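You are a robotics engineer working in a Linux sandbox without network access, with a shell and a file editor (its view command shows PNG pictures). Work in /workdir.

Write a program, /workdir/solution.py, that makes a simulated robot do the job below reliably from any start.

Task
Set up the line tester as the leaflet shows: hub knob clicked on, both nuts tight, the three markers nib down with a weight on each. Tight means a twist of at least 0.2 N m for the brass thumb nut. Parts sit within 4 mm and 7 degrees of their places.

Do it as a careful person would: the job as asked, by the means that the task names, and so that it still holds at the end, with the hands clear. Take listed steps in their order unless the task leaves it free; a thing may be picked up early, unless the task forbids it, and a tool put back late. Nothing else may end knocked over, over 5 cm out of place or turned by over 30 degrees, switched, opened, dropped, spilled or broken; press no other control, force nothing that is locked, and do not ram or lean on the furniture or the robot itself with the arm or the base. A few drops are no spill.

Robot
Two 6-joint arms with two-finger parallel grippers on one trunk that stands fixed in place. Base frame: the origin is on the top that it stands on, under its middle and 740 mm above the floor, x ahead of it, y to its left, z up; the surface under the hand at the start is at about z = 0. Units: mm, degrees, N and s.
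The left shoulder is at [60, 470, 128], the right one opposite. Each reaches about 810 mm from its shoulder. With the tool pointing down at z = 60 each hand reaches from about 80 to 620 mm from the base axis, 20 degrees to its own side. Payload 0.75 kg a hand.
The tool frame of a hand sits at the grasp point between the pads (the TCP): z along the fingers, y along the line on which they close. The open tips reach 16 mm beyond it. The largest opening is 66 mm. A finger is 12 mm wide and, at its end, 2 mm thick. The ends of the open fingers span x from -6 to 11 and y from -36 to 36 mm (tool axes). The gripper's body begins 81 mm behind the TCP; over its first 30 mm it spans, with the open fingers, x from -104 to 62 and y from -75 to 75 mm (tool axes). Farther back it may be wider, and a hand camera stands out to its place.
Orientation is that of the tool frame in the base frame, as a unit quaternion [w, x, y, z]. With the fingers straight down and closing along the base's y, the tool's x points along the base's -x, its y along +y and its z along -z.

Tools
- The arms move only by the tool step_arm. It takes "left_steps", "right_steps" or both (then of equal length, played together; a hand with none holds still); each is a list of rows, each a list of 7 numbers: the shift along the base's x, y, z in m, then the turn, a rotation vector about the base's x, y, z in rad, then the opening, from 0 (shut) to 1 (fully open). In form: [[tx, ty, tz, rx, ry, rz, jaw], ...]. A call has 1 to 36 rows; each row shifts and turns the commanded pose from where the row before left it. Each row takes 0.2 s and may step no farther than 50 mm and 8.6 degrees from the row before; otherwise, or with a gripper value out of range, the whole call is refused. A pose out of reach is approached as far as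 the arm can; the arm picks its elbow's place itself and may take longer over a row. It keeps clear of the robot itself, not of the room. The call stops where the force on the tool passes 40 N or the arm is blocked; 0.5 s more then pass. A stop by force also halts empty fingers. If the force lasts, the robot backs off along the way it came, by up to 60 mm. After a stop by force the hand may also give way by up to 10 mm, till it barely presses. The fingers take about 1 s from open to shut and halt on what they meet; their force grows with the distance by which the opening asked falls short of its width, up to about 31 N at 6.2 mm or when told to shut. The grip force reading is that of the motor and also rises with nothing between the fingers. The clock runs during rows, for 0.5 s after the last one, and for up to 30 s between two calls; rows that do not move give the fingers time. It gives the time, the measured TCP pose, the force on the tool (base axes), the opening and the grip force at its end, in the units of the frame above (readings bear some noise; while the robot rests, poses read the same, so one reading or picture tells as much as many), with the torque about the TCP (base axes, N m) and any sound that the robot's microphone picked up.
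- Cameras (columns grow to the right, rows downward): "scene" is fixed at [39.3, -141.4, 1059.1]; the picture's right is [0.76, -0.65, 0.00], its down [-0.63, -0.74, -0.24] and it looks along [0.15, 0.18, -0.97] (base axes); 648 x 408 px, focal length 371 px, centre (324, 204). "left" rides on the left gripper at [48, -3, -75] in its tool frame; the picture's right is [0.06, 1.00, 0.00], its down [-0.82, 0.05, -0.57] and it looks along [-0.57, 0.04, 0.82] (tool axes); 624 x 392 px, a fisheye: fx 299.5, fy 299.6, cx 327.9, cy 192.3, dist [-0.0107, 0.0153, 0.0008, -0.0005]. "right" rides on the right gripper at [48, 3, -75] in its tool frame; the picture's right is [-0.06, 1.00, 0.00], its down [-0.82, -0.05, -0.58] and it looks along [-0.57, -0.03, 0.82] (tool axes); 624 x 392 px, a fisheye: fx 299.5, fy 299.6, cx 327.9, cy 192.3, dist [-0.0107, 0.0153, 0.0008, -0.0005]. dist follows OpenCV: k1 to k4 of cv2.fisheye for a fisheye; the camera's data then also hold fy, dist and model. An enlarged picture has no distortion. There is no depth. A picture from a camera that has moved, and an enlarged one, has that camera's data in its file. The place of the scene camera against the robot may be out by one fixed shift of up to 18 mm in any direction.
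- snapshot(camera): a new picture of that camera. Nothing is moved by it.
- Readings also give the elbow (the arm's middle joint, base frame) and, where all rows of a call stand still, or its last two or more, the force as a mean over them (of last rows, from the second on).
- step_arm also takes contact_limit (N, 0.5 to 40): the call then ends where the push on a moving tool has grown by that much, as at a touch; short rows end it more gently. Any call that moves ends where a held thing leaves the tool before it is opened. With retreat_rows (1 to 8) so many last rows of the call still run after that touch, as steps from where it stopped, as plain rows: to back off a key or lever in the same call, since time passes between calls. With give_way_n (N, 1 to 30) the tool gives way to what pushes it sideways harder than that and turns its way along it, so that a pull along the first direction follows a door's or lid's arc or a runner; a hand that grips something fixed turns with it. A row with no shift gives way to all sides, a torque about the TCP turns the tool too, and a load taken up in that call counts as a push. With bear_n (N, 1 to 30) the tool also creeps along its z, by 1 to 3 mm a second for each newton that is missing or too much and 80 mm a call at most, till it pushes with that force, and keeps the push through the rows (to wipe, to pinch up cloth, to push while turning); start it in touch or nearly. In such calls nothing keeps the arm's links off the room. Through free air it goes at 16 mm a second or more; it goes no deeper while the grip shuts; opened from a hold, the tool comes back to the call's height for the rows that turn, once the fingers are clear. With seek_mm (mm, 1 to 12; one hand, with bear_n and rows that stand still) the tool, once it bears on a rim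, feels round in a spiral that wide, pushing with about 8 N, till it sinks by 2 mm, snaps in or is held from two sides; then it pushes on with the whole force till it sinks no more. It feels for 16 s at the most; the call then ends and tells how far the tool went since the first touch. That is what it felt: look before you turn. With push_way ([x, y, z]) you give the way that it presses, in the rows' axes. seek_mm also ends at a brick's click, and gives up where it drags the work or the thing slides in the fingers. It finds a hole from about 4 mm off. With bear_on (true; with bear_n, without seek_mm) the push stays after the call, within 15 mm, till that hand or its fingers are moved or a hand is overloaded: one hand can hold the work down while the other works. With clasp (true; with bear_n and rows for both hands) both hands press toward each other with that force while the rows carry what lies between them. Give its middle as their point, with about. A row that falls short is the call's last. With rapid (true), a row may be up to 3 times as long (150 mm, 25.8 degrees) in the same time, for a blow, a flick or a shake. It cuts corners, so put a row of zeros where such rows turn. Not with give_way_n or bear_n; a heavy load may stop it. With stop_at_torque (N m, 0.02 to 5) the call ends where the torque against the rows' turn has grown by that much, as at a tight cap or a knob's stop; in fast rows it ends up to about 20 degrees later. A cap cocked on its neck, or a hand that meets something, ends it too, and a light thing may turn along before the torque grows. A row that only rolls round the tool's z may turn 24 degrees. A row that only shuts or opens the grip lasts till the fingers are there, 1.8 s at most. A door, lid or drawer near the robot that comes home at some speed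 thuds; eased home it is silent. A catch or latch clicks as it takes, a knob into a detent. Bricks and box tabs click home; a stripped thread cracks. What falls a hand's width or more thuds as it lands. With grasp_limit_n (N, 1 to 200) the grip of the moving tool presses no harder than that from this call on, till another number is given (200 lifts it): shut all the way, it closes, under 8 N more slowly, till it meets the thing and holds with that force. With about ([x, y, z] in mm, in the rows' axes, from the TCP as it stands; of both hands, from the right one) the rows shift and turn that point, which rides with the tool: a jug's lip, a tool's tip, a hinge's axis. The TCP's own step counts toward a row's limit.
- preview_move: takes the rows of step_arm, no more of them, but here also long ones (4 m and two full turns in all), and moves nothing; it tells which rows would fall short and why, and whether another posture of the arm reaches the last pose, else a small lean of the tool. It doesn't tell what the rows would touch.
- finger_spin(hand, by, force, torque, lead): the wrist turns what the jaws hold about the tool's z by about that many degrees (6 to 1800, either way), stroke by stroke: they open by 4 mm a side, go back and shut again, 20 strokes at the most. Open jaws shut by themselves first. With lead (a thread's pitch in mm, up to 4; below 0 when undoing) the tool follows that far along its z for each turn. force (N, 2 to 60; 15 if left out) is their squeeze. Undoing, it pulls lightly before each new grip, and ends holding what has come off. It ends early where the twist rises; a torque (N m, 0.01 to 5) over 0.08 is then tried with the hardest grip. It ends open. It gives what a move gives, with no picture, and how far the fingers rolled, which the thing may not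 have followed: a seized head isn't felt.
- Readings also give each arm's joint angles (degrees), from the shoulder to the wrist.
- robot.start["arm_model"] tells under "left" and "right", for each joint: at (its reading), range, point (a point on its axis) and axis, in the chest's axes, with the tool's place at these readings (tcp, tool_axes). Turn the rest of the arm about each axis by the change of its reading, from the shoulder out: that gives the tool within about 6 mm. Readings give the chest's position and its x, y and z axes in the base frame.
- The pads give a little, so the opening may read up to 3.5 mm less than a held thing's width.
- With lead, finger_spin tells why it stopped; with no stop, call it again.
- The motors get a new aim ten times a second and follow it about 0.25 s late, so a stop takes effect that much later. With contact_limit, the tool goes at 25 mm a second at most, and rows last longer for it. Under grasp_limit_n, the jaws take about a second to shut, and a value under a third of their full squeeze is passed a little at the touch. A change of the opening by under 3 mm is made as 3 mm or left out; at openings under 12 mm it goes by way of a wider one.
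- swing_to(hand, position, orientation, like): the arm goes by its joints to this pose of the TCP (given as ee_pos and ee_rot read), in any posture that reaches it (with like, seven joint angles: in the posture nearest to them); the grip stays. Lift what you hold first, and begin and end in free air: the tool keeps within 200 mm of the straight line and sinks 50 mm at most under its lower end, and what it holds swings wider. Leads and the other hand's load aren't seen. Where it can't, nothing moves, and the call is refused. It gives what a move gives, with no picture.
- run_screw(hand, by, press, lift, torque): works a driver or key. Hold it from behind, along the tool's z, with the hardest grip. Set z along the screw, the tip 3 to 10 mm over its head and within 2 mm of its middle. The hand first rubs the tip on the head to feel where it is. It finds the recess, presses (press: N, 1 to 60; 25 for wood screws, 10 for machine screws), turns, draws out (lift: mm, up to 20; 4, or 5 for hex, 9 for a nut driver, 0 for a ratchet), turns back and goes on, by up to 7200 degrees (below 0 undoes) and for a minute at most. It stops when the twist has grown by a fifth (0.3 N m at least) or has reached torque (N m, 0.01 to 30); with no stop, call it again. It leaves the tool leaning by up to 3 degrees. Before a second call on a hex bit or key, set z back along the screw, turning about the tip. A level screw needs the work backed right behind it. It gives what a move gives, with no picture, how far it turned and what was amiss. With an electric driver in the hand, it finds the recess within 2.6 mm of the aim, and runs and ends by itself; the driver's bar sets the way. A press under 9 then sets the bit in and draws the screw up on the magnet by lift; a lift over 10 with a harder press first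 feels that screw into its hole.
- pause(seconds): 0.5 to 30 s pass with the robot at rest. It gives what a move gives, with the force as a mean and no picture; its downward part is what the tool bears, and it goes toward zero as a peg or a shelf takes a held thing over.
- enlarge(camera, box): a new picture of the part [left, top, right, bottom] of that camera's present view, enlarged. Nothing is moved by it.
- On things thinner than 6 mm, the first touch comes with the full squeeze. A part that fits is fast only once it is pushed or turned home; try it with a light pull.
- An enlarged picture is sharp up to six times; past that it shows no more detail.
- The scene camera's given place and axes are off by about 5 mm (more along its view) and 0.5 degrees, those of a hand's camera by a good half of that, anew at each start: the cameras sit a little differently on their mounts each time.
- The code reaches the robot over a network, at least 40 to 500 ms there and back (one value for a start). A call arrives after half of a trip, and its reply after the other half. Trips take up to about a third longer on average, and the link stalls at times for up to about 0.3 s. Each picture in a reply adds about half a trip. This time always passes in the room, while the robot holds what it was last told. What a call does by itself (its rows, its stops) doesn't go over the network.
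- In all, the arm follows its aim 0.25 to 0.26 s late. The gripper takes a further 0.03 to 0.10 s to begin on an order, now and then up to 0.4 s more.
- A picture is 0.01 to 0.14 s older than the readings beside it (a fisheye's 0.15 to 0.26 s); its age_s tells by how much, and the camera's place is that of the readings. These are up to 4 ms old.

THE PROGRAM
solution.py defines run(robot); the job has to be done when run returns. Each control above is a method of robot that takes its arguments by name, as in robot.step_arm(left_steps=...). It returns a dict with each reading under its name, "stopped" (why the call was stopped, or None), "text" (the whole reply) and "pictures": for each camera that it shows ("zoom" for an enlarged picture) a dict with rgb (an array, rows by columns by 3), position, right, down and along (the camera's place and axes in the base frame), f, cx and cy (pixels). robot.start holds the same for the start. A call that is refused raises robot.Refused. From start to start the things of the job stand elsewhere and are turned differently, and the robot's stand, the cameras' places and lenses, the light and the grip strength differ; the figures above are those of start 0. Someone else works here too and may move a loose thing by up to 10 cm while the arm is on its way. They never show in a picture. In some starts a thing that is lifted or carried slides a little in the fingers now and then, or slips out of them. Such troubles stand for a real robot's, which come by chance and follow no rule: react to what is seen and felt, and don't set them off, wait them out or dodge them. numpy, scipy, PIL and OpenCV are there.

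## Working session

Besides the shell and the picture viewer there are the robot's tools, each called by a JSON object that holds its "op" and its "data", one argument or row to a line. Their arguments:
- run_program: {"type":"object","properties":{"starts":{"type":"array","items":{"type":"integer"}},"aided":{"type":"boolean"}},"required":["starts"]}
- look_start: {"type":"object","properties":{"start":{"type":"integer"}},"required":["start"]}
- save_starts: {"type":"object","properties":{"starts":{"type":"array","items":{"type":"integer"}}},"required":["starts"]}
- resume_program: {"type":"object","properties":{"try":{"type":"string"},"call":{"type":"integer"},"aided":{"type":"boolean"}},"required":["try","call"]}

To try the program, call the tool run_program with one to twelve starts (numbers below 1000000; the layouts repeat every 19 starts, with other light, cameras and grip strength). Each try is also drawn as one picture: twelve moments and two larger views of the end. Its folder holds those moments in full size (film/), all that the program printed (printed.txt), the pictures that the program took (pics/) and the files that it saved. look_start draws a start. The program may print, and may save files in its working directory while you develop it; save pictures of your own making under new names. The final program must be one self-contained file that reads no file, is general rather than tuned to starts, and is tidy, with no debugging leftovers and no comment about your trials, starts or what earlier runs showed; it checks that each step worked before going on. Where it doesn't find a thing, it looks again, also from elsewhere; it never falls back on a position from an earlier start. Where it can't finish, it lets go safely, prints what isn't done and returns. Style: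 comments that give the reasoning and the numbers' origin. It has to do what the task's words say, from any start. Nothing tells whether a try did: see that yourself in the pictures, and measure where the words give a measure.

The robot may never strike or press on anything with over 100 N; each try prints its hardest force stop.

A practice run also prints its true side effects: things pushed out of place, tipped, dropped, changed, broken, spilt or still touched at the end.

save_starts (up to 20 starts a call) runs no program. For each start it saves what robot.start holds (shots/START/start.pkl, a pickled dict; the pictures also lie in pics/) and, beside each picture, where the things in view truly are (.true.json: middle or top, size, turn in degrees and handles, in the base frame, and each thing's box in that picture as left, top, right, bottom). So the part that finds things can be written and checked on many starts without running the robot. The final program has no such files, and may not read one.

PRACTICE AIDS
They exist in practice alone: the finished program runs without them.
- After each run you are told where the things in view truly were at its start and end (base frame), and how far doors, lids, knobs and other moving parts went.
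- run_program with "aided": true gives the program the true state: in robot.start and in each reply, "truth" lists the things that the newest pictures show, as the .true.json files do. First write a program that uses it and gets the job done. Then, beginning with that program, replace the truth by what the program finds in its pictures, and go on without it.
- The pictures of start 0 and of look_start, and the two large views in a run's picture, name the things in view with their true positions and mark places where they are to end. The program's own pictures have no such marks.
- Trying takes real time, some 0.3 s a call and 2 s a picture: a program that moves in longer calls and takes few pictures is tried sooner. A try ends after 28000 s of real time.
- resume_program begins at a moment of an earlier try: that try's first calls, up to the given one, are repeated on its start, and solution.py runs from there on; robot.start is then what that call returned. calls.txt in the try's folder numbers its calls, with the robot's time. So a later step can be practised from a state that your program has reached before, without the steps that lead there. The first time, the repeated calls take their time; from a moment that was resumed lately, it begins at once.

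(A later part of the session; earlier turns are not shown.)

```bash
cd /workdir && cat src/10_geometry.py src/30_kit.py
```

```text
import collections
import contextlib
import copy
import functools
import itertools
import re

import cv2
import numpy as np
from scipy import ndimage
from scipy.spatial import ConvexHull
from scipy.spatial.transform import Rotation

# ---------------------------------------------------------------------------
# Poses and shapes. Lengths are in mm, angles in radians; a pose is a 4 x 4 matrix.
# ---------------------------------------------------------------------------

DEG = np.pi / 180
X, Y, Z = np.eye(3)
# An edge is given as points and tangents. A tangent's length is its boldness: how much it counts.
FAINT = 0.35  # for edges that show less than half of the time, such as the crease of a bevel


def unit(v):
    return v / (np.linalg.norm(v, axis=-1, keepdims=True) + 1e-12)


def length(v):
    return float(np.linalg.norm(v))


def rot(vector):
    return cv2.Rodrigues(np.asarray(vector, float))[0]


def ry(a):
    c, s = np.cos(a), np.sin(a)
    return np.array([[c, 0, s], [0, 1, 0], [-s, 0, c]])


def rz(a):
    c, s = np.cos(a), np.sin(a)
    return np.array([[c, -s, 0], [s, c, 0], [0, 0, 1]])


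def rotvec(matrix):
    return Rotation.from_matrix(matrix).as_rotvec()


def pose(position=(0, 0, 0), axes=None):
    T = np.eye(4)
    T[:3, 3] = position
    if axes is not None:
        T[:3, :3] = axes
    return T


def shift(x=0, y=0, z=0):
    return pose((x, y, z))


def inv(T):
    return pose(-T[:3, :3].T @ T[:3, 3], T[:3, :3].T)


def apply(T, points):
    return np.asarray(points, float) @ T[:3, :3].T + T[:3, 3]


def twist(motion, about):
    """The rigid motion that turns by motion[3:] about a point and shifts by motion[:3]."""
    R = rot(motion[3:])
    return pose(about + motion[:3] - R @ about, R)


def difference(A, B):
    """Shift and rotation vector that lead from pose B to pose A."""
    return np.r_[A[:3, 3] - B[:3, 3], rotvec(A[:3, :3] @ B[:3, :3].T)]


def between(A, B, share):
    return twist(difference(B, A) * share, A[:3, 3]) @ A


def angle(a, b):
    return float(np.arccos(np.clip(unit(a) @ unit(b), -1, 1)))


def align(a, b):
    """The least rotation that takes direction a to direction b."""
    axis = np.cross(a, b)
    if length(axis) < 1e-9:
        axis = np.cross(a, X if abs(a[0]) < 0.9 else Y)
    return rot(unit(axis) * angle(a, b))


def circle(radius, z, count, at=(0, 0)):
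    """Points and tangents of a level circle."""
    a = (np.arange(count) + 0.5) * 2 * np.pi / count
    c, s = np.cos(a), np.sin(a)
    return np.c_[at[0] + radius * c, at[1] + radius * s, np.full(count, z)], np.c_[-s, c, 0 * a]


def line(a, b, step):
    """Points and tangents of a straight edge, without its very ends."""
    count = int(np.clip(length(b - a) / step, 1, 70))
    share = (np.arange(count)[:, None] + 0.7) / (count + 0.4)
    return a + share * (b - a), np.tile(unit(b - a), (count, 1))


def ring_count(radius, step):
    return int(np.clip(2 * np.pi * radius / step, 12, 120))


class Box:
    def __init__(self, low, high, seen=True):
        self.low, self.high, self.seen = np.array(low, float), np.array(high, float), seen
        self.hulls = [np.array(list(itertools.product(*zip(low, high))), float)]

    def edges(self, eye, step):
        """The rim of the top face; the foot lies in its own shadow and is left out."""
        if not self.seen:
            return []
        (x0, y0, _), (x1, y1, z) = self.low, self.high
        corners = np.array([[x0, y0, z], [x1, y0, z], [x1, y1, z], [x0, y1, z]])
        return [line(corners[k - 1], corners[k], step) for k in range(4)]

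    def distance(self, points):
        beyond = np.maximum(self.low - points, points - self.high)
        return np.linalg.norm(np.maximum(beyond, 0), axis=1) + np.minimum(beyond.max(1), 0)


class Drum:
    """An upright cylinder whose rims may be bevelled. A polished side mirrors the bench, and hardly shows."""

    def __init__(self, radius, foot, top, bevel=(0, 0), at=(0, 0), seen=True, foot_seen=True, side=1.0):
        self.radius, self.foot, self.top, self.bevel = radius, foot, top, bevel
        self.at, self.seen, self.foot_seen, self.side = np.array(at, float), seen, foot_seen, side
        self.hulls = [np.vstack([circle(radius - 0.1, z, 14 if radius < 60 else 28, at)[0]
                                 for z in (foot + bevel[0], top - bevel[1])])]

    def edges(self, eye, step):
        """Rims that border a face turned to the eye, and the two lines of the outline."""
        if not self.seen:
            return []
        r, found = self.radius, []
        ends = [(self.top, 1, self.bevel[1])] + [(self.foot, -1, self.bevel[0])] * self.foot_seen
        for z, up, bevel in ends:
            rims = [(r, z, (0, up), (1, 0))] if not bevel else [
                (r - bevel, z, (0, up), (1, up)), (r, z - up * bevel, (1, up), (1, 0))]
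            for radius, height, *normals in rims:
                points, tangents = circle(radius, height, ring_count(radius, step), self.at)
                sight = eye - points
                outward = sight[:, 0] * tangents[:, 1] - sight[:, 1] * tangents[:, 0]
                inner, outer = (a * outward + b * sight[:, 2] > 0 for a, b in normals)
                boldness = np.where(inner, 1, self.side) if height == z else np.where(inner & outer, FAINT, self.side)
                found.append((points[inner | outer], (tangents * boldness[:, None])[inner | outer]))
        toward = eye[:2] - self.at
        if length(toward) > 1.1 * r:
            for side in (-1, 1):
                a = np.arctan2(toward[1], toward[0]) + side * np.arccos(r / length(toward))
                xy = self.at + r * np.array([np.cos(a), np.sin(a)])
                points, tangents = line(np.r_[xy, self.foot + self.bevel[0]], np.r_[xy, self.top - self.bevel[1]],
                                        step * length(eye - np.r_[xy, self.top]) / length(toward))
                found.append((points, tangents * self.side))
        return found

    def distance(self, points):
        out = np.hypot(*(points[:, :2] - self.at).T) - self.radius
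        over = np.maximum(self.foot - points[:, 2], points[:, 2] - self.top)
        return np.hypot(np.maximum(out, 0), np.maximum(over, 0)) + np.minimum(np.maximum(out, over), 0)


class Hull:
    """A convex solid that is only ever in the way: its edges are not looked for."""

    def __init__(self, corners):
        self.hulls = [np.array(corners, float)]
        self.faces = ConvexHull(self.hulls[0]).equations

    def edges(self, eye, step):
        return []

    def distance(self, points):
        return (points @ self.faces[:, :3].T + self.faces[:, 3]).max(1)


class Mark:
    """A circle on a face that looks up (1) or down (-1): a hole's mouth, or a printed dot."""

    hulls = []

    def __init__(self, radius, z, up=1, bevel=0, at=(0, 0)):
        self.radius, self.z, self.up, self.bevel, self.at = radius, z, up, bevel, np.array(at, float)

    def edges(self, eye, step):
        steep = unit(eye - np.r_[self.at, self.z])[2] * self.up
        count = ring_count(self.radius, step)
        found = [circle(self.radius + self.bevel, self.z, count, self.at)] if steep > 0.15 else []
        # The inner rim of a 45 degree bevel shows all round only from more than 45 degrees.
        if self.bevel and steep > 0.72:
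            found.append(circle(self.radius, self.z - self.up * self.bevel, count, self.at))
        return found


class Body:
    """A rigid thing: its shapes in its own frame, and where it is believed to be."""

    def __init__(self, shapes, T=None):
        self.shapes, self.T = shapes, np.eye(4) if T is None else T
        self.solids = [shape for shape in shapes if shape.hulls]
        self.planes = [np.unique(ConvexHull(shape.hulls[0]).equations.round(5), axis=0) for shape in self.solids]
        self.corners = np.vstack([shape.hulls[0] for shape in self.solids])
        self.middle = (self.corners.min(0) + self.corners.max(0)) / 2
        self.size = np.linalg.norm(self.corners - self.middle, axis=1).max()

    @property
    def centre(self):
        return apply(self.T, self.middle)

    def at(self, T):
        """The same thing in another place."""
        twin = copy.copy(self)
        twin.T = T
        return twin

    def edges(self, eye, apart):
        """Points on the edges that face the eye, a given angle apart, and their tangents."""
        eye = apply(inv(self.T), eye)
        step = max(length(eye - self.middle), 60) * apart
        points, tangents = [np.zeros((0, 3))], [np.zeros((0, 3))]
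        for shape in self.shapes:
            found = shape.edges(eye, step)
            if found:
                p, t = map(np.vstack, zip(*found))
                free = np.ones(len(p), bool)
                for solid, planes in zip(self.solids, self.planes):
                    if solid is not shape:
                        free &= ~blocked(planes, p, eye, 0.3 if shape.hulls else 3)
                points.append(p[free])
                tangents.append(t[free])
        return apply(self.T, np.vstack(points)), np.vstack(tangents) @ self.T[:3, :3].T

    def hides(self, points, eye, margin=0):
        back = inv(self.T)
        points, eye = apply(back, points), apply(back, eye)
        return np.any([blocked(planes - [0, 0, 0, margin], points, eye, 2 + 2 * margin)
                       for planes in self.planes], axis=0)

    def distance(self, points):
        local = apply(inv(self.T), points)
        return np.min([shape.distance(local) for shape in self.solids], axis=0)


def blocked(planes, points, eye, skip):
    """Whether a convex solid stands between each point and the eye, the first mm left aside."""
    sight = eye - points
    reach = np.linalg.norm(sight, axis=1)
    slope = (sight / reach[:, None]) @ planes[:, :3].T
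    slope[np.abs(slope) < 1e-9] = 1e-9
    cut = -(points @ planes[:, :3].T + planes[:, 3]) / slope
    enters = np.where(slope < 0, cut, skip).max(1, initial=skip)
    leaves = np.minimum(np.where(slope > 0, cut, 1e9).min(1, initial=1e9), reach)
    return leaves > enters + 0.2
# ---------------------------------------------------------------------------
# The kit. Its sizes were measured in close-ups, to about 0.3 mm. The tester's frame lies on the
# bench under the spindle, with the coloured dots toward -x. A part's frame lies in the middle of
# its foot, with z up as the leaflet has it mounted.
# ---------------------------------------------------------------------------

BOARD_TOP, PLATE_TOP, SPINDLE_TOP, POST_TOP = 9, 21, 41, 109
POSTS, DOT_X = (-114, 114), -86
HOLES = (34, -55, 74)  # loaded in this order the turntable stays level; two weights on one side tip it
STAND_RADIUS = 30
BLOCK_HOLES = [(-91, y, 13) for y in (215, 275, 335)]
PITCH, THREAD = 1.25, 7.6  # M8; a nut slides down its post to this far over the bridge

BOARD = Body([Box((-179.7, -380, 0), (139.7, 380, BOARD_TOP))])
PLATE = Body([Box((-94.6, -134.7, BOARD_TOP), (94.6, 134.7, PLATE_TOP)),
              Drum(4, PLATE_TOP, SPINDLE_TOP, (0, 1.5), foot_seen=False),
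              *[Drum(4, PLATE_TOP, POST_TOP, (0, 1), (0, y), foot_seen=False) for y in POSTS],
              *[Mark(5.3, PLATE_TOP, at=(DOT_X, y)) for y in HOLES]])
HOLDERS = [Body([Box((-107, 198, BOARD_TOP), (-73, 352, 64), seen=False)]),  # the markers' block
           Body([Drum(STAND_RADIUS, BOARD_TOP, 39, at=(50, -270), seen=False),  # the card's stand and its peg
                 Drum(6, 39, 47, at=(50, -270), seen=False)]),
           Body([Box((-176, y - 7, BOARD_TOP), (-124, y + 7, 19), seen=False) for y in (-70, 70)])]  # bridge rests
CLOTH = [(28, -444), (8, -444), (-45, -492), (-45, -640), (15, -700), (100, -560), (85, -482)]
KEEP_OFF = [Body([Hull([(x, y, z) for x, y in CLOTH for z in (0, 15)] + [*circle(50, 50, 8, (15, -550))[0]]),
                  Box((-110, -645, 0), (-45, -484, 30), seen=False)]),
            Body([Hull([(x, y, z) for x, z in ((163, 0), (298, 282), (330, 0)) for y in (-20, 412)])])]  # leaflet
TOP = Box((-900, -900, -200), (900, 900, 0))
# The bench stands in a corner: the wall behind it, the whiteboard on the wall to its right, and that one's tray.
WALLS = [Box((378, -900, 0), (900, 900, 900)), Box((-900, -900, 0), (900, -678, 900)),
         Box((-900, -900, 0), (-435, -600, 330))]

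# How a part may be found resting: (tilt of its axis in degrees, height over what is under it,
# number of headings to try). 26 degrees is a part with one side on the board's edge.
STANDS = [(0, 0, 1)]
TUMBLES = [(0, 0, 1), (26, 0, 8), (90, 0, 16), (180, 0, 1)]


class Kind(Body):
    """A sort of part. It is gripped across width, at one of the heights in grips."""

    def __init__(self, name, colour, shapes, width, grips, stances, seldom=(), count=1):
        super().__init__(shapes)
        self.name, self.colour, self.count = name, colour, count
        self.width, self.grips, self.stances, self.seldom = width, grips, stances, seldom
        self.height, self.middle = self.corners[:, 2].max(), self.middle * Z
        self.kind, self.mounted, self.evidence = self, False, 0.0


RING = Kind('bearing ring', 'yellow', [Drum(16, 0, 8), Mark(4.5, 8, 1, 1), Mark(4.5, 0, -1, 1)],
            32, (8, 9.5), [(0, 0, 1), (26, 0, 12)], [(50, 0, 12), (90, 0, 16)])
TURNTABLE = Kind('turntable', 'grey', [Drum(85, 0, 8), Drum(8, 8, 30, (0, 1.5), foot_seen=False)],
                 16, (19,), STANDS, [(5, 0, 12), (10, 0, 12)])
CARD = Kind('card', 'grey', [Drum(80, 0, 2), Mark(8.75, 2)],
            2, (), [(0, 30, 1)], [(0, 0, 1), (0, 14, 1), *itertools.product((8, 16, 25, 35), (-15, 0, 15), [12])])
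KNOB = Kind('hub knob', 'red', [Drum(14, 0, 24, (0, 1.5)), Mark(8.2, 0, -1, 1)], 28, (14,), TUMBLES)
SLEEVE = Kind('sleeve', 'grey', [Drum(10, 0, 58, side=0.7), Mark(4.5, 58, 1, 1), Mark(4.5, 0, -1, 1)],
              20, (44, 30), [(0, 0, 1), (90, 0, 15)], [(78, 0, 24)], count=2)
BRIDGE = Kind('bridge', 'yellow', [Box((-20, -130, 0), (20, 130, 12)),
                                   *[Mark(11.9, 12, 1, 1, (0, y)) for y in HOLES],
                                   *[Mark(4.75, 12, 1, 1, (0, y)) for y in POSTS]],
              40, (5,), [(0, 10, 1)], [(0, 0, 120), (0, 10, 120)])
NUT = Kind('nut', 'yellow', [Drum(12.75, 4, 15.2), Drum(8.2, 0, 4), Mark(4.3, 15.2), Mark(4.3, 0, -1)],
           26, (10, 13, 6.5), TUMBLES, [(38, 0, 12)], count=2)
BUSH = Kind('bush', 'grey', [Drum(15, 12, 28), Drum(11.5, 0, 12), Mark(8.5, 28, 1, 2), Mark(8.5, 0, -1)],
            30, (23, 20, 16), TUMBLES, count=3)
MARKERS = {colour: Kind(name + ' marker', colour,
                        [Drum(8, 122, 138, (0, 1)), Drum(8, 18, 122), Drum(3, 0, 18, seen=False)],
                        16, (120,), [(0, 4, 1)], [(90, 0, 60), (82, 0, 60)])
           for name, colour in (('black', 'grey'), ('blue', 'blue'), ('red', 'red'))}
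WEIGHT = Kind('weight', 'grey', [Drum(12.5, 13.6, 22, (0, 1.5), side=FAINT), Drum(12.5, 0, 13.6, side=FAINT),
                                 Mark(8.4, 0, -1, 1)], 25, (12,), TUMBLES, count=3)
FLAT = [TURNTABLE, CARD, BRIDGE]  # others may come to lie on these
SMALL = [RING, KNOB, SLEEVE, NUT, BUSH, *MARKERS.values(), WEIGHT]


def span(part, hold):
    """A part's size between the pads, which may hold it by its sides or by its ends."""
    return part.height if abs(hold[1, 2]) > 0.7 else part.width


@functools.lru_cache(None)
def surface(kind):
    """Points all over a part, near enough to each other that no post passes between them."""
    axes = (np.linspace(a, b, int((b - a) / 7) + 2) for a, b in zip(kind.corners.min(0), kind.corners.max(0)))
    grid = np.array(list(itertools.product(*axes)))
    return np.vstack([kind.corners, grid[kind.distance(grid) < 0.1]])
```

```bash
cd /workdir && cat src/40_arm.py src/45_hand.py
```

```text
# ---------------------------------------------------------------------------
# The arm: kinematics, what its readings truly mean, and its moves.
# ---------------------------------------------------------------------------

UPPER_ARM, FOREARM, HAND = np.array([59.55, 0, 300]), 300.0, 199.7  # from robot.start['arm_model']


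class Kinematics:
    """Waist, shoulder, elbow, forearm roll, wrist pitch and tool roll, signed as on the right arm."""

    def __init__(self, start, side):
        model = start['arm_model'][side]
        self.shoulder = np.round(np.add(start['chest position'], model['point'][1]))
        self.signs = np.array([1, 0, 0, 1, 0, 1]) * (np.sign(model['axis'][0][2]) - 1) + 1
        self.limits = np.sort(np.delete(model['range'], 2, axis=0) * self.signs[:, None]) * DEG

    def from_reading(self, degrees):
        return np.delete(degrees, 2) * self.signs * DEG

    def to_reading(self, q):
        return np.insert(q * self.signs / DEG, 2, 0).tolist()

    def chain(self, q, longer=(0, 0)):
        """Elbow, wrist and tool pose."""
        R = rz(q[0]) @ ry(q[1])
        elbow = self.shoulder + R @ (UPPER_ARM + longer[0] * Z)
        R = R @ ry(q[2])
        wrist = elbow + R[:, 2] * (FOREARM + longer[1])
        R = R @ rz(q[3]) @ ry(q[4]) @ rz(q[5])
        return elbow, wrist, pose(wrist + R[:, 2] * HAND, R)

    def forward(self, q):
        return self.chain(q)[2]

    def inverse(self, T, near=None):
        """Joint angles for a tool pose, or None out of reach. The wrist bends down, or as in near."""
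        wrist = T[:3, 3] - T[:3, 2] * HAND - self.shoulder
        upper, crook = np.hypot(UPPER_ARM[0], UPPER_ARM[2]), np.arctan2(UPPER_ARM[0], UPPER_ARM[2])
        cosine = (wrist @ wrist - upper ** 2 - FOREARM ** 2) / (2 * upper * FOREARM)
        if abs(cosine) > 1:
            return None
        waist, elbow = np.arctan2(wrist[1], wrist[0]), np.arccos(cosine)
        lean = (np.arctan2(np.hypot(wrist[0], wrist[1]), wrist[2])
                - np.arctan2(FOREARM * np.sin(elbow), upper + FOREARM * cosine))
        M = (rz(waist) @ ry(lean + elbow)).T @ T[:3, :3]
        q = np.array([waist, lean - crook, elbow + crook, np.arctan2(M[1, 2], M[0, 2]),
                      np.arccos(np.clip(M[2, 2], -1, 1)), np.arctan2(M[2, 1], -M[2, 0])])
        if near is not None and near[4] < 0:
            q = q * [1, 1, 1, 1, -1, 1] + np.pi * np.array([0, 0, 0, 1, 0, 1])
        return q if near is None else near + (q - near + np.pi) % (2 * np.pi) - np.pi

    def room(self, q):
        """Degrees to the nearest joint stop, to a straight elbow or to a straight wrist."""
        if q is None:
            return -99.0
        stops = min((q - self.limits[:, 0]).min(), (self.limits[:, 1] - q).min())
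        return min(stops / DEG, (q[2] / DEG - 24) * 0.6, abs(q[4]) / DEG - 14)


class Calibration:
    """Where the tool truly is for a given reading: a Kalman filter fed by the hand's camera.

    The state: six joint offsets, the sag of shoulder, elbow and wrist, two link lengths, the
    arm's place against the tester, the tool's seat on the wrist, and a local rest that is
    forgotten as the arm moves on.
    """

    LOCAL = np.r_[[0.7] * 3, [0.15 * DEG] * 3]
    DOUBT = np.r_[[2.5 * DEG] * 6, [0.7 * DEG] * 3, 3, 3, 12, 12, 2, [1] * 3, [0.4 * DEG] * 3, LOCAL]

    def __init__(self, kinematics):
        self.kinematics, self.where = kinematics, None
        self.state, self.covariance = np.zeros(len(self.DOUBT)), np.diag(self.DOUBT ** 2)

    def lasting_state(self):
        return np.r_[self.state[:20], np.zeros(6)]

    def true_pose(self, q, state=None):
        s = self.state if state is None else state
        sag = s[6:9] * [np.sin(q[1] + 0.2) + 0.6 * np.sin(q[1] + q[2]), np.sin(q[1] + q[2]),
                        np.cos(q[1] + q[2]) * np.sin(q[4]) + np.sin(q[1] + q[2]) * np.cos(q[3]) * np.cos(q[4])]
        T = self.kinematics.chain(q + s[:6] + [0, sag[0], sag[1], 0, sag[2], 0], s[9:11])[2]
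        T = pose(s[11:14]) @ T @ pose(s[14:17], rot(s[17:20]))
        return twist(s[20:], T[:3, 3]) @ T

    def upper_arm(self, q):
        waist, lean = q[:2] + self.state[:2]
        return pose(self.kinematics.shoulder + self.state[11:14], rz(waist) @ ry(lean))

    def joints_for(self, T, near=None, rounds=3):
        """The joint readings at which the tool truly has this pose, or None out of reach."""
        aim = T
        for _ in range(rounds):
            q = self.kinematics.inverse(aim, near)
            if q is None:
                return None
            aim = aim @ inv(self.true_pose(q)) @ T
        return self.kinematics.inverse(aim, q)

    def move_to(self, q):
        kept = 1.0 if self.where is None else np.exp(-length((q - self.where) * [1, 1, 1, 0.5, 0.5, 0.3]) / 0.6)
        scale = np.r_[np.ones(20), np.full(6, kept)]
        self.state, self.where = self.state * scale, q
        self.covariance = self.covariance * np.outer(scale, scale)
        self.covariance[20:, 20:] += np.diag(self.LOCAL ** 2) * (1.03 - kept ** 2)

    def rates(self, q):
        T = self.true_pose(q)
        return np.array([difference(self.true_pose(q, self.state + step), T) / step.max()
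                         for step in np.diag(self.DOUBT * 1e-3)]).T

    def doubt(self, q):
        """The expected error of the tool's pose, as the freedom of a fit."""
        H = self.rates(q)
        return np.linalg.cholesky(H @ self.covariance @ H.T).T

    def learn(self, q, seen, spread):
        before = self.state
        spread = spread + np.diag(np.r_[[0.1] * 3, [0.02 * DEG] * 3] ** 2)
        for _ in range(3):
            H = self.rates(q)
            gain = self.covariance @ H.T @ np.linalg.inv(H @ self.covariance @ H.T + spread)
            self.state = before + gain @ (difference(seen, self.true_pose(q)) + H @ (self.state - before))
        rest = np.eye(len(before)) - gain @ H
        self.covariance = rest @ self.covariance @ rest.T + gain @ spread @ gain.T


class Lens:
    """Turns a wanted field of view into the box that enlarge takes."""

    def __init__(self, picture):
        self.focal = np.array([picture['f'], picture.get('fy', picture['f'])])
        self.centre = np.array([picture['cx'], picture['cy']])
        self.size = np.array(np.shape(picture['rgb'])[1::-1])
        self.fisheye = picture.get('model') == 'fisheye'

    def box(self, direction, half):
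        """A flat box about a direction in the camera's axes; the picture comes back taller."""
        middle = direction[:2] / max(direction[2], 0.2 * length(direction))
        flat = middle + np.array([[-half, 0], [0, 0], [half, 0]])
        if self.fisheye:
            radius = np.linalg.norm(flat, axis=1, keepdims=True) + 1e-9
            flat = flat * np.arctan(radius) / radius
        pixels = flat * self.focal + self.centre
        row = np.clip((pixels[:, 1].min() + pixels[:, 1].max()) / 2, 1, self.size[1] - 1)
        left = np.clip(pixels[0, 0], 0, self.size[0] - 40)
        right = np.clip(pixels[2, 0], left + 40, self.size[0])
        return [int(round(v)) for v in (left, row - 1, right, row + 1)]
# ---------------------------------------------------------------------------
# The hand: its shape, its moves and its camera.
# ---------------------------------------------------------------------------

OPEN = 66.0
# Sections through a finger, measured with the other hand's camera: z, the span of x, and the
# inner and outer face counted from half the opening.
FINGER = np.array([(15.6, -1.5, 8.5, 0, 1.7), (-4.4, -8.7, 11.8, 0.5, 12.2), (-38, -20, 17, 3, 21),
                   (-50, -27, 27, 3, 23), (-78, -19, 19, 3, 23)])
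# The fingers' rail, its drive, the two cameras and the wrist.
PALM = [Box((-20, -75, -108), (20, 75, -80)), Box((0, -30, -108), (38, 30, -80)),
        Box((43, -13, -95), (63, 13, -70)), Box((-104, -22, -140), (-55, 22, -92)),
        Box((-33, -33, -230), (33, 33, -108))]
PAD = np.array([2.5, 0, 9])  # where on the pads a part's axis is to lie
TIP = np.array([3.3, 0, 15.8])  # the end of the shut fingers
AHEAD = np.array([0, -0.36, 1])  # in a hand camera's axes, the middle of the band that the fingers leave free


class Trouble(Exception):
    """A step did not go as planned. It is tried again after a fresh look at the bench."""


class NoWay(Trouble):
    """Raised before anything has moved."""


@functools.lru_cache(None)
def gripper(opening):
    """The gripper as solids, to tell what it hides."""
    sections = [[(x, opening / 2 + y, z) for x in (x0 - 1, x1 + 1) for y in (y0 - 0.5, y1 + 1)]
                for z, x0, x1, y0, y1 in FINGER + [1, 0, 0, 0, 0]]
    fingers = [Hull(np.array(a + b) * [1, side, 1]) for a, b in zip(sections, sections[1:]) for side in (-1, 1)]
    return Body(fingers + [PALM[0], *PALM[3:]])


@functools.lru_cache(None)
def gripper_skin(opening):
    """Points on the gripper, and the room that each wants: none at the tips, 7 mm at the palm."""
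    points = []
    for z in (15.6, 12, 8, 4, 0, -4.4, -10, -16, -23, -30, -38, -44, -50, -60, -70):
        x0, x1, y0, y1 = (np.interp(-z, -FINGER[:, 0], FINGER[:, k]) for k in range(1, 5))
        points += [(x, side * (opening / 2 + y), z) for x in np.linspace(x0, x1, 3 if z > 0 else 5)
                   for y in (y0, y1) for side in (-1, 1)]
    for box in PALM:
        grid = np.array(list(itertools.product(*(np.linspace(a, b, int((b - a) / 22) + 2)
                                                 for a, b in zip(box.low, box.high)))))
        points += grid[box.distance(grid) > -1].tolist()
    points = np.array(points)
    return points, np.interp(-points[:, 2], (-16, 10, 80), (0, 1, 7))


def eased(count):
    return (1 - np.cos(np.arange(1, count + 1) * np.pi / count)) / 2


def droop(q):
    """How far the arm's own weight turns each joint past its command (command against reading)."""
    forearm = q[1] + q[2]
    return DEG * np.array([0, 0.8 * np.sin(q[1] + 0.2) + 0.5 * np.sin(forearm) + 0.1, 0.4 * np.sin(forearm),
                           -0.7 * np.sin(forearm) * np.sin(q[3]) * np.sin(q[4]),
                           0.7 * (np.cos(forearm) * np.sin(q[4]) + np.sin(forearm) * np.cos(q[3]) * np.cos(q[4])), 0])


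class Hand:
    """One arm. q is what its joints read, and T where its tool then truly is."""

    DRAG = np.array([0.18, 0.6, 0.28, 0.2, 0.2, 0.2]) * DEG  # friction stops a joint this far short
    REST = np.array([0, -18, 92, 0, 100, 0]) * DEG  # folded up beside the board, the tool 300 mm high
    LEVEL = np.array([0, -25, 135, 0, -25, 0]) * DEG  # the same with the wrist bent up, for the card

    def __init__(self, robot, side):
        self.robot, self.side = robot, side
        self.kinematics = Kinematics(robot.start, side)
        self.calibration = Calibration(self.kinematics)
        self.q = self.kinematics.from_reading(robot.start[side + '_joint angles'])
        self.snaps = 0  # how often a push fit was heard to go home
        self.read(robot.start)
        picture = robot.start['pictures'][side]
        self.lens = Lens(picture)
        self.mount = self.given_mount = inv(self.kinematics.forward(self.q)) @ View(picture).T
        self.jaw, self.trim = OPEN, np.zeros(6)
        self.part = self.hold = None  # what is in the fingers, and its pose in the tool's frame
        self.source = self.taken_at = None  # its pose and the tool's when it was picked up
        self.lose_track()

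    @property
    def T(self):
        return self.calibration.true_pose(self.q)

    @property
    def aim(self):
        return self.calibration.true_pose(self.wanted)

    def read(self, reply):
        axes = Rotation.from_quat(np.roll(reply[self.side + '_ee_rot'], -1)).as_matrix()
        q = self.kinematics.inverse(pose(reply[self.side + '_ee_pos'], axes),
                                    self.kinematics.from_reading(reply[self.side + '_joint angles']))
        self.q = self.q if q is None else q
        self.width = reply[self.side + '_grip_width']
        self.twist = -np.dot(reply[self.side + '_ft_torque'], axes[:, 2])
        self.snaps += bool(re.search('heard.*(snap|click)', reply.get('text', '')))
        return reply

    def lose_track(self):
        """After a stop or a move of the robot's own, its command is known only from the readings."""
        self.wanted, self.heading, self.in_step = self.q, np.zeros(6), False
        self.command = self.kinematics.forward(self.q - droop(self.q))

    def swing_to(self, q):
        """Rows are relative; this is the one call that sets the command outright."""
        command = self.kinematics.forward(q - droop(q))
        try:
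            self.read(self.robot.swing_to(
                hand=self.side, position=command[:3, 3].tolist(), like=self.kinematics.to_reading(q),
                orientation=np.roll(Rotation.from_matrix(command[:3, :3]).as_quat(), 1).tolist()))
        except self.robot.Refused:
            return False
        self.lose_track()
        if length(self.q - q) < 5 * DEG:
            self.wanted, self.command, self.in_step = q, command, True
        return self.in_step

    def get_in_step(self):
        """If this is refused, the estimate is still good to a few mm, which the next approach takes up."""
        return self.in_step or self.swing_to(self.wanted)

    def play(self, rows, **options):
        for k in range(0, len(rows), 36):
            steps = [[*map(float, row), self.jaw / OPEN] for row in rows[k:k + 36]]
            reply = self.read(self.robot.step_arm(**{self.side + '_steps': steps}, **options))
            if reply['stopped'] or 'out of reach' in reply['text']:
                self.lose_track()
                if 'torque grew' in reply['text']:
                    break
                if self.part and 'left the tool' in reply['text']:
                    self.part.T, self.part = self.T @ self.hold, None
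                raise Trouble(f'the {self.side} arm stopped: {reply["stopped"] or "out of reach"}')
        return reply

    def follow(self, postures, still=1):
        """Goes through the postures, one a row, with the command set ahead by droop and friction."""
        rows = []
        for q in postures:
            self.heading = np.clip(self.heading + (q - self.wanted) / (0.1 * DEG), -1, 1)
            command = self.kinematics.forward(q - droop(q) + self.heading * self.DRAG + self.trim)
            step = difference(command, self.command)
            count = int(max(length(step[:3]) / 48, length(step[3:]) / (8.4 * DEG))) + 1
            rows += [step * [1e-3, 1e-3, 1e-3, 1, 1, 1] / count] * count
            self.wanted, self.command = q, command
        return self.play(rows + [np.zeros(6)] * still)

    def swing(self, a, b, pace=22):
        """Postures from a to b, on average about pace mm apart at the hand, slow at both ends."""
        span = length((b - a) * [450, 450, 350, 200, 200, 220])
        return [a + (b - a) * share for share in eased(int(span / pace) + 2)] if span > 0.5 else []

    def joints_for(self, T, near=None):
        q = self.calibration.joints_for(T, self.wanted if near is None else near)
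        if self.kinematics.room(q) < -3:
            raise Trouble(f'a pose is out of the {self.side} arm\'s reach')
        return q

    def glide(self, T, pace=8, still=1):
        """Moves the tool straight to T."""
        start = self.aim
        step = difference(T, start)
        count = int((length(step[:3]) + 150 * length(step[3:])) / pace) + 2
        return self.follow([self.joints_for(between(start, T, share)) for share in eased(count)], still)

    def approach(self, T, run_up=12):
        """Comes down to T from run_up mm above it, and returns by how much the tool missed it.

        A joint with friction ends in the same place only if it comes from the same side. So each
        gets a short run-up in the sense in which it is to go on, and what it misses by is added
        to its command from then on.
        """
        q = self.joints_for(T)
        run = q - self.joints_for(shift(z=run_up) @ T, q)
        run = np.where(run < 0, -1, 1) * np.maximum(np.abs(run), 0.4 * DEG)
        self.follow(self.swing(self.wanted, q - run, 14) + [q - run * rest for rest in (1, 0.6, 0.3, 0.1, 0)], 2)
        # Only part of it: the encoders count in steps of 0.09 degrees, which is 0.7 mm at the hand.
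        self.trim = np.clip(self.trim + 0.6 * (q - self.q), -2 * DEG, 2 * DEG)
        return difference(self.T, T)

    def slacken(self):
        """Takes the allowance for friction out of the command, so that the arm follows what it holds."""
        self.heading = np.zeros(6)
        self.follow([self.wanted], 0)

    def roll(self, turn, pace=23, still=0, **options):
        """Turns the last joint alone, pace degrees a row. Returns whether it got there before a twist stopped it."""
        count, axis = int(abs(turn) / DEG / pace) + 1, self.command[:3, 2]
        self.command, self.wanted = self.command @ pose(axes=rz(turn)), self.wanted + turn * np.eye(6)[5]
        rows = [np.r_[0, 0, 0, axis * turn / count]] * count + [np.zeros(6)] * still
        return not self.play(rows, **options)['stopped']

    def set_jaw(self, opening):
        self.jaw = float(np.clip(opening, 0, OPEN))
        return self.play([np.zeros(6)] * 2)

    def body(self):
        return gripper(round(self.width)).at(self.T)

    def links(self):
        """The upper arm and the forearm, as generous drums."""
        joints = [self.kinematics.shoulder, *self.kinematics.chain(self.q)[:2]]
        return [LINK.at(pose(a, align(Z, b - a))) for a, b in zip(joints, joints[1:])]

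    def skin(self, q, opening):
        """Points on the gripper, in the forearm and in the upper arm's crook, and the room that each wants."""
        T = self.calibration.true_pose(q)
        points, room = gripper_skin(round(opening))
        forearm = np.linspace(self.kinematics.chain(q)[0], apply(T, -HAND * Z), 9)
        crook = apply(self.calibration.upper_arm(q), [UPPER_ARM * Z + side * 28 * Y for side in (-1, 1)])
        return np.vstack([apply(T, points), forearm, crook]), np.r_[room, np.full(9, 50), 30, 30]

    def look(self, point, radius):
        """A picture of so many mm round a point."""
        local = apply(inv(self.T @ self.mount), point)
        return self.picture(local, np.clip(radius / max(local[2], 1), 0.17, 0.95))

    def picture(self, direction, half):
        view = View(self.robot.enlarge(camera=self.side, box=self.lens.box(direction, half))['pictures']['zoom'])
        q = self.kinematics.inverse(view.T @ inv(self.given_mount), self.q)
        self.q = self.q if q is None else q
        self.calibration.move_to(self.q)
        return self.place(view)

    def place(self, view):
        view.T = self.T @ self.mount
        if self.part:
            self.part.T = self.T @ self.hold
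        view.screens = [self.body()]
        return view

    def find_own_fingers(self):
        """The camera sits some mm off its given place; the fingertips' outline tells where."""
        sights = []
        for opening in (20, OPEN):
            self.set_jaw(opening)
            view = self.look(apply(self.T, 10 * Z), 52)
            view.T = self.given_mount
            near, far = (np.array([x, self.width / 2 - 0.16, 15.6]) for x in (8.5, -1.5))
            outer = near + 1.7 * Y
            outline = [(near, far), (near, outer), (far, far + (-7.2, 2, -20)), (outer, outer + (3.3, 10.5, -20))]
            edges = [line(a * (1, side, 1), b * (1, side, 1), 1.2) for a, b in outline for side in (-1, 1)]
            sights.append((view, *map(np.vstack, zip(*edges))))
        fits = []
        for offset in itertools.product((-2.5, 0, 2.5), (-2.5, 0, 2.5), (-2, 2)):
            start = pose(self.given_mount[:3, :3] @ offset)
            fit = Fit([(v, apply(start, p), t) for v, p, t in sights], any_way(3, 0.1), self.given_mount[:3, 3], 7)
            fits.append((fit.share, fit.motion @ start))
        share, motion = max(fits, key=lambda entry: entry[0])
        if share > 0.7:
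            self.mount = inv(motion) @ self.given_mount
        return share > 0.7


LINK = Body([Drum(55, -40, 340, seen=False)])
```

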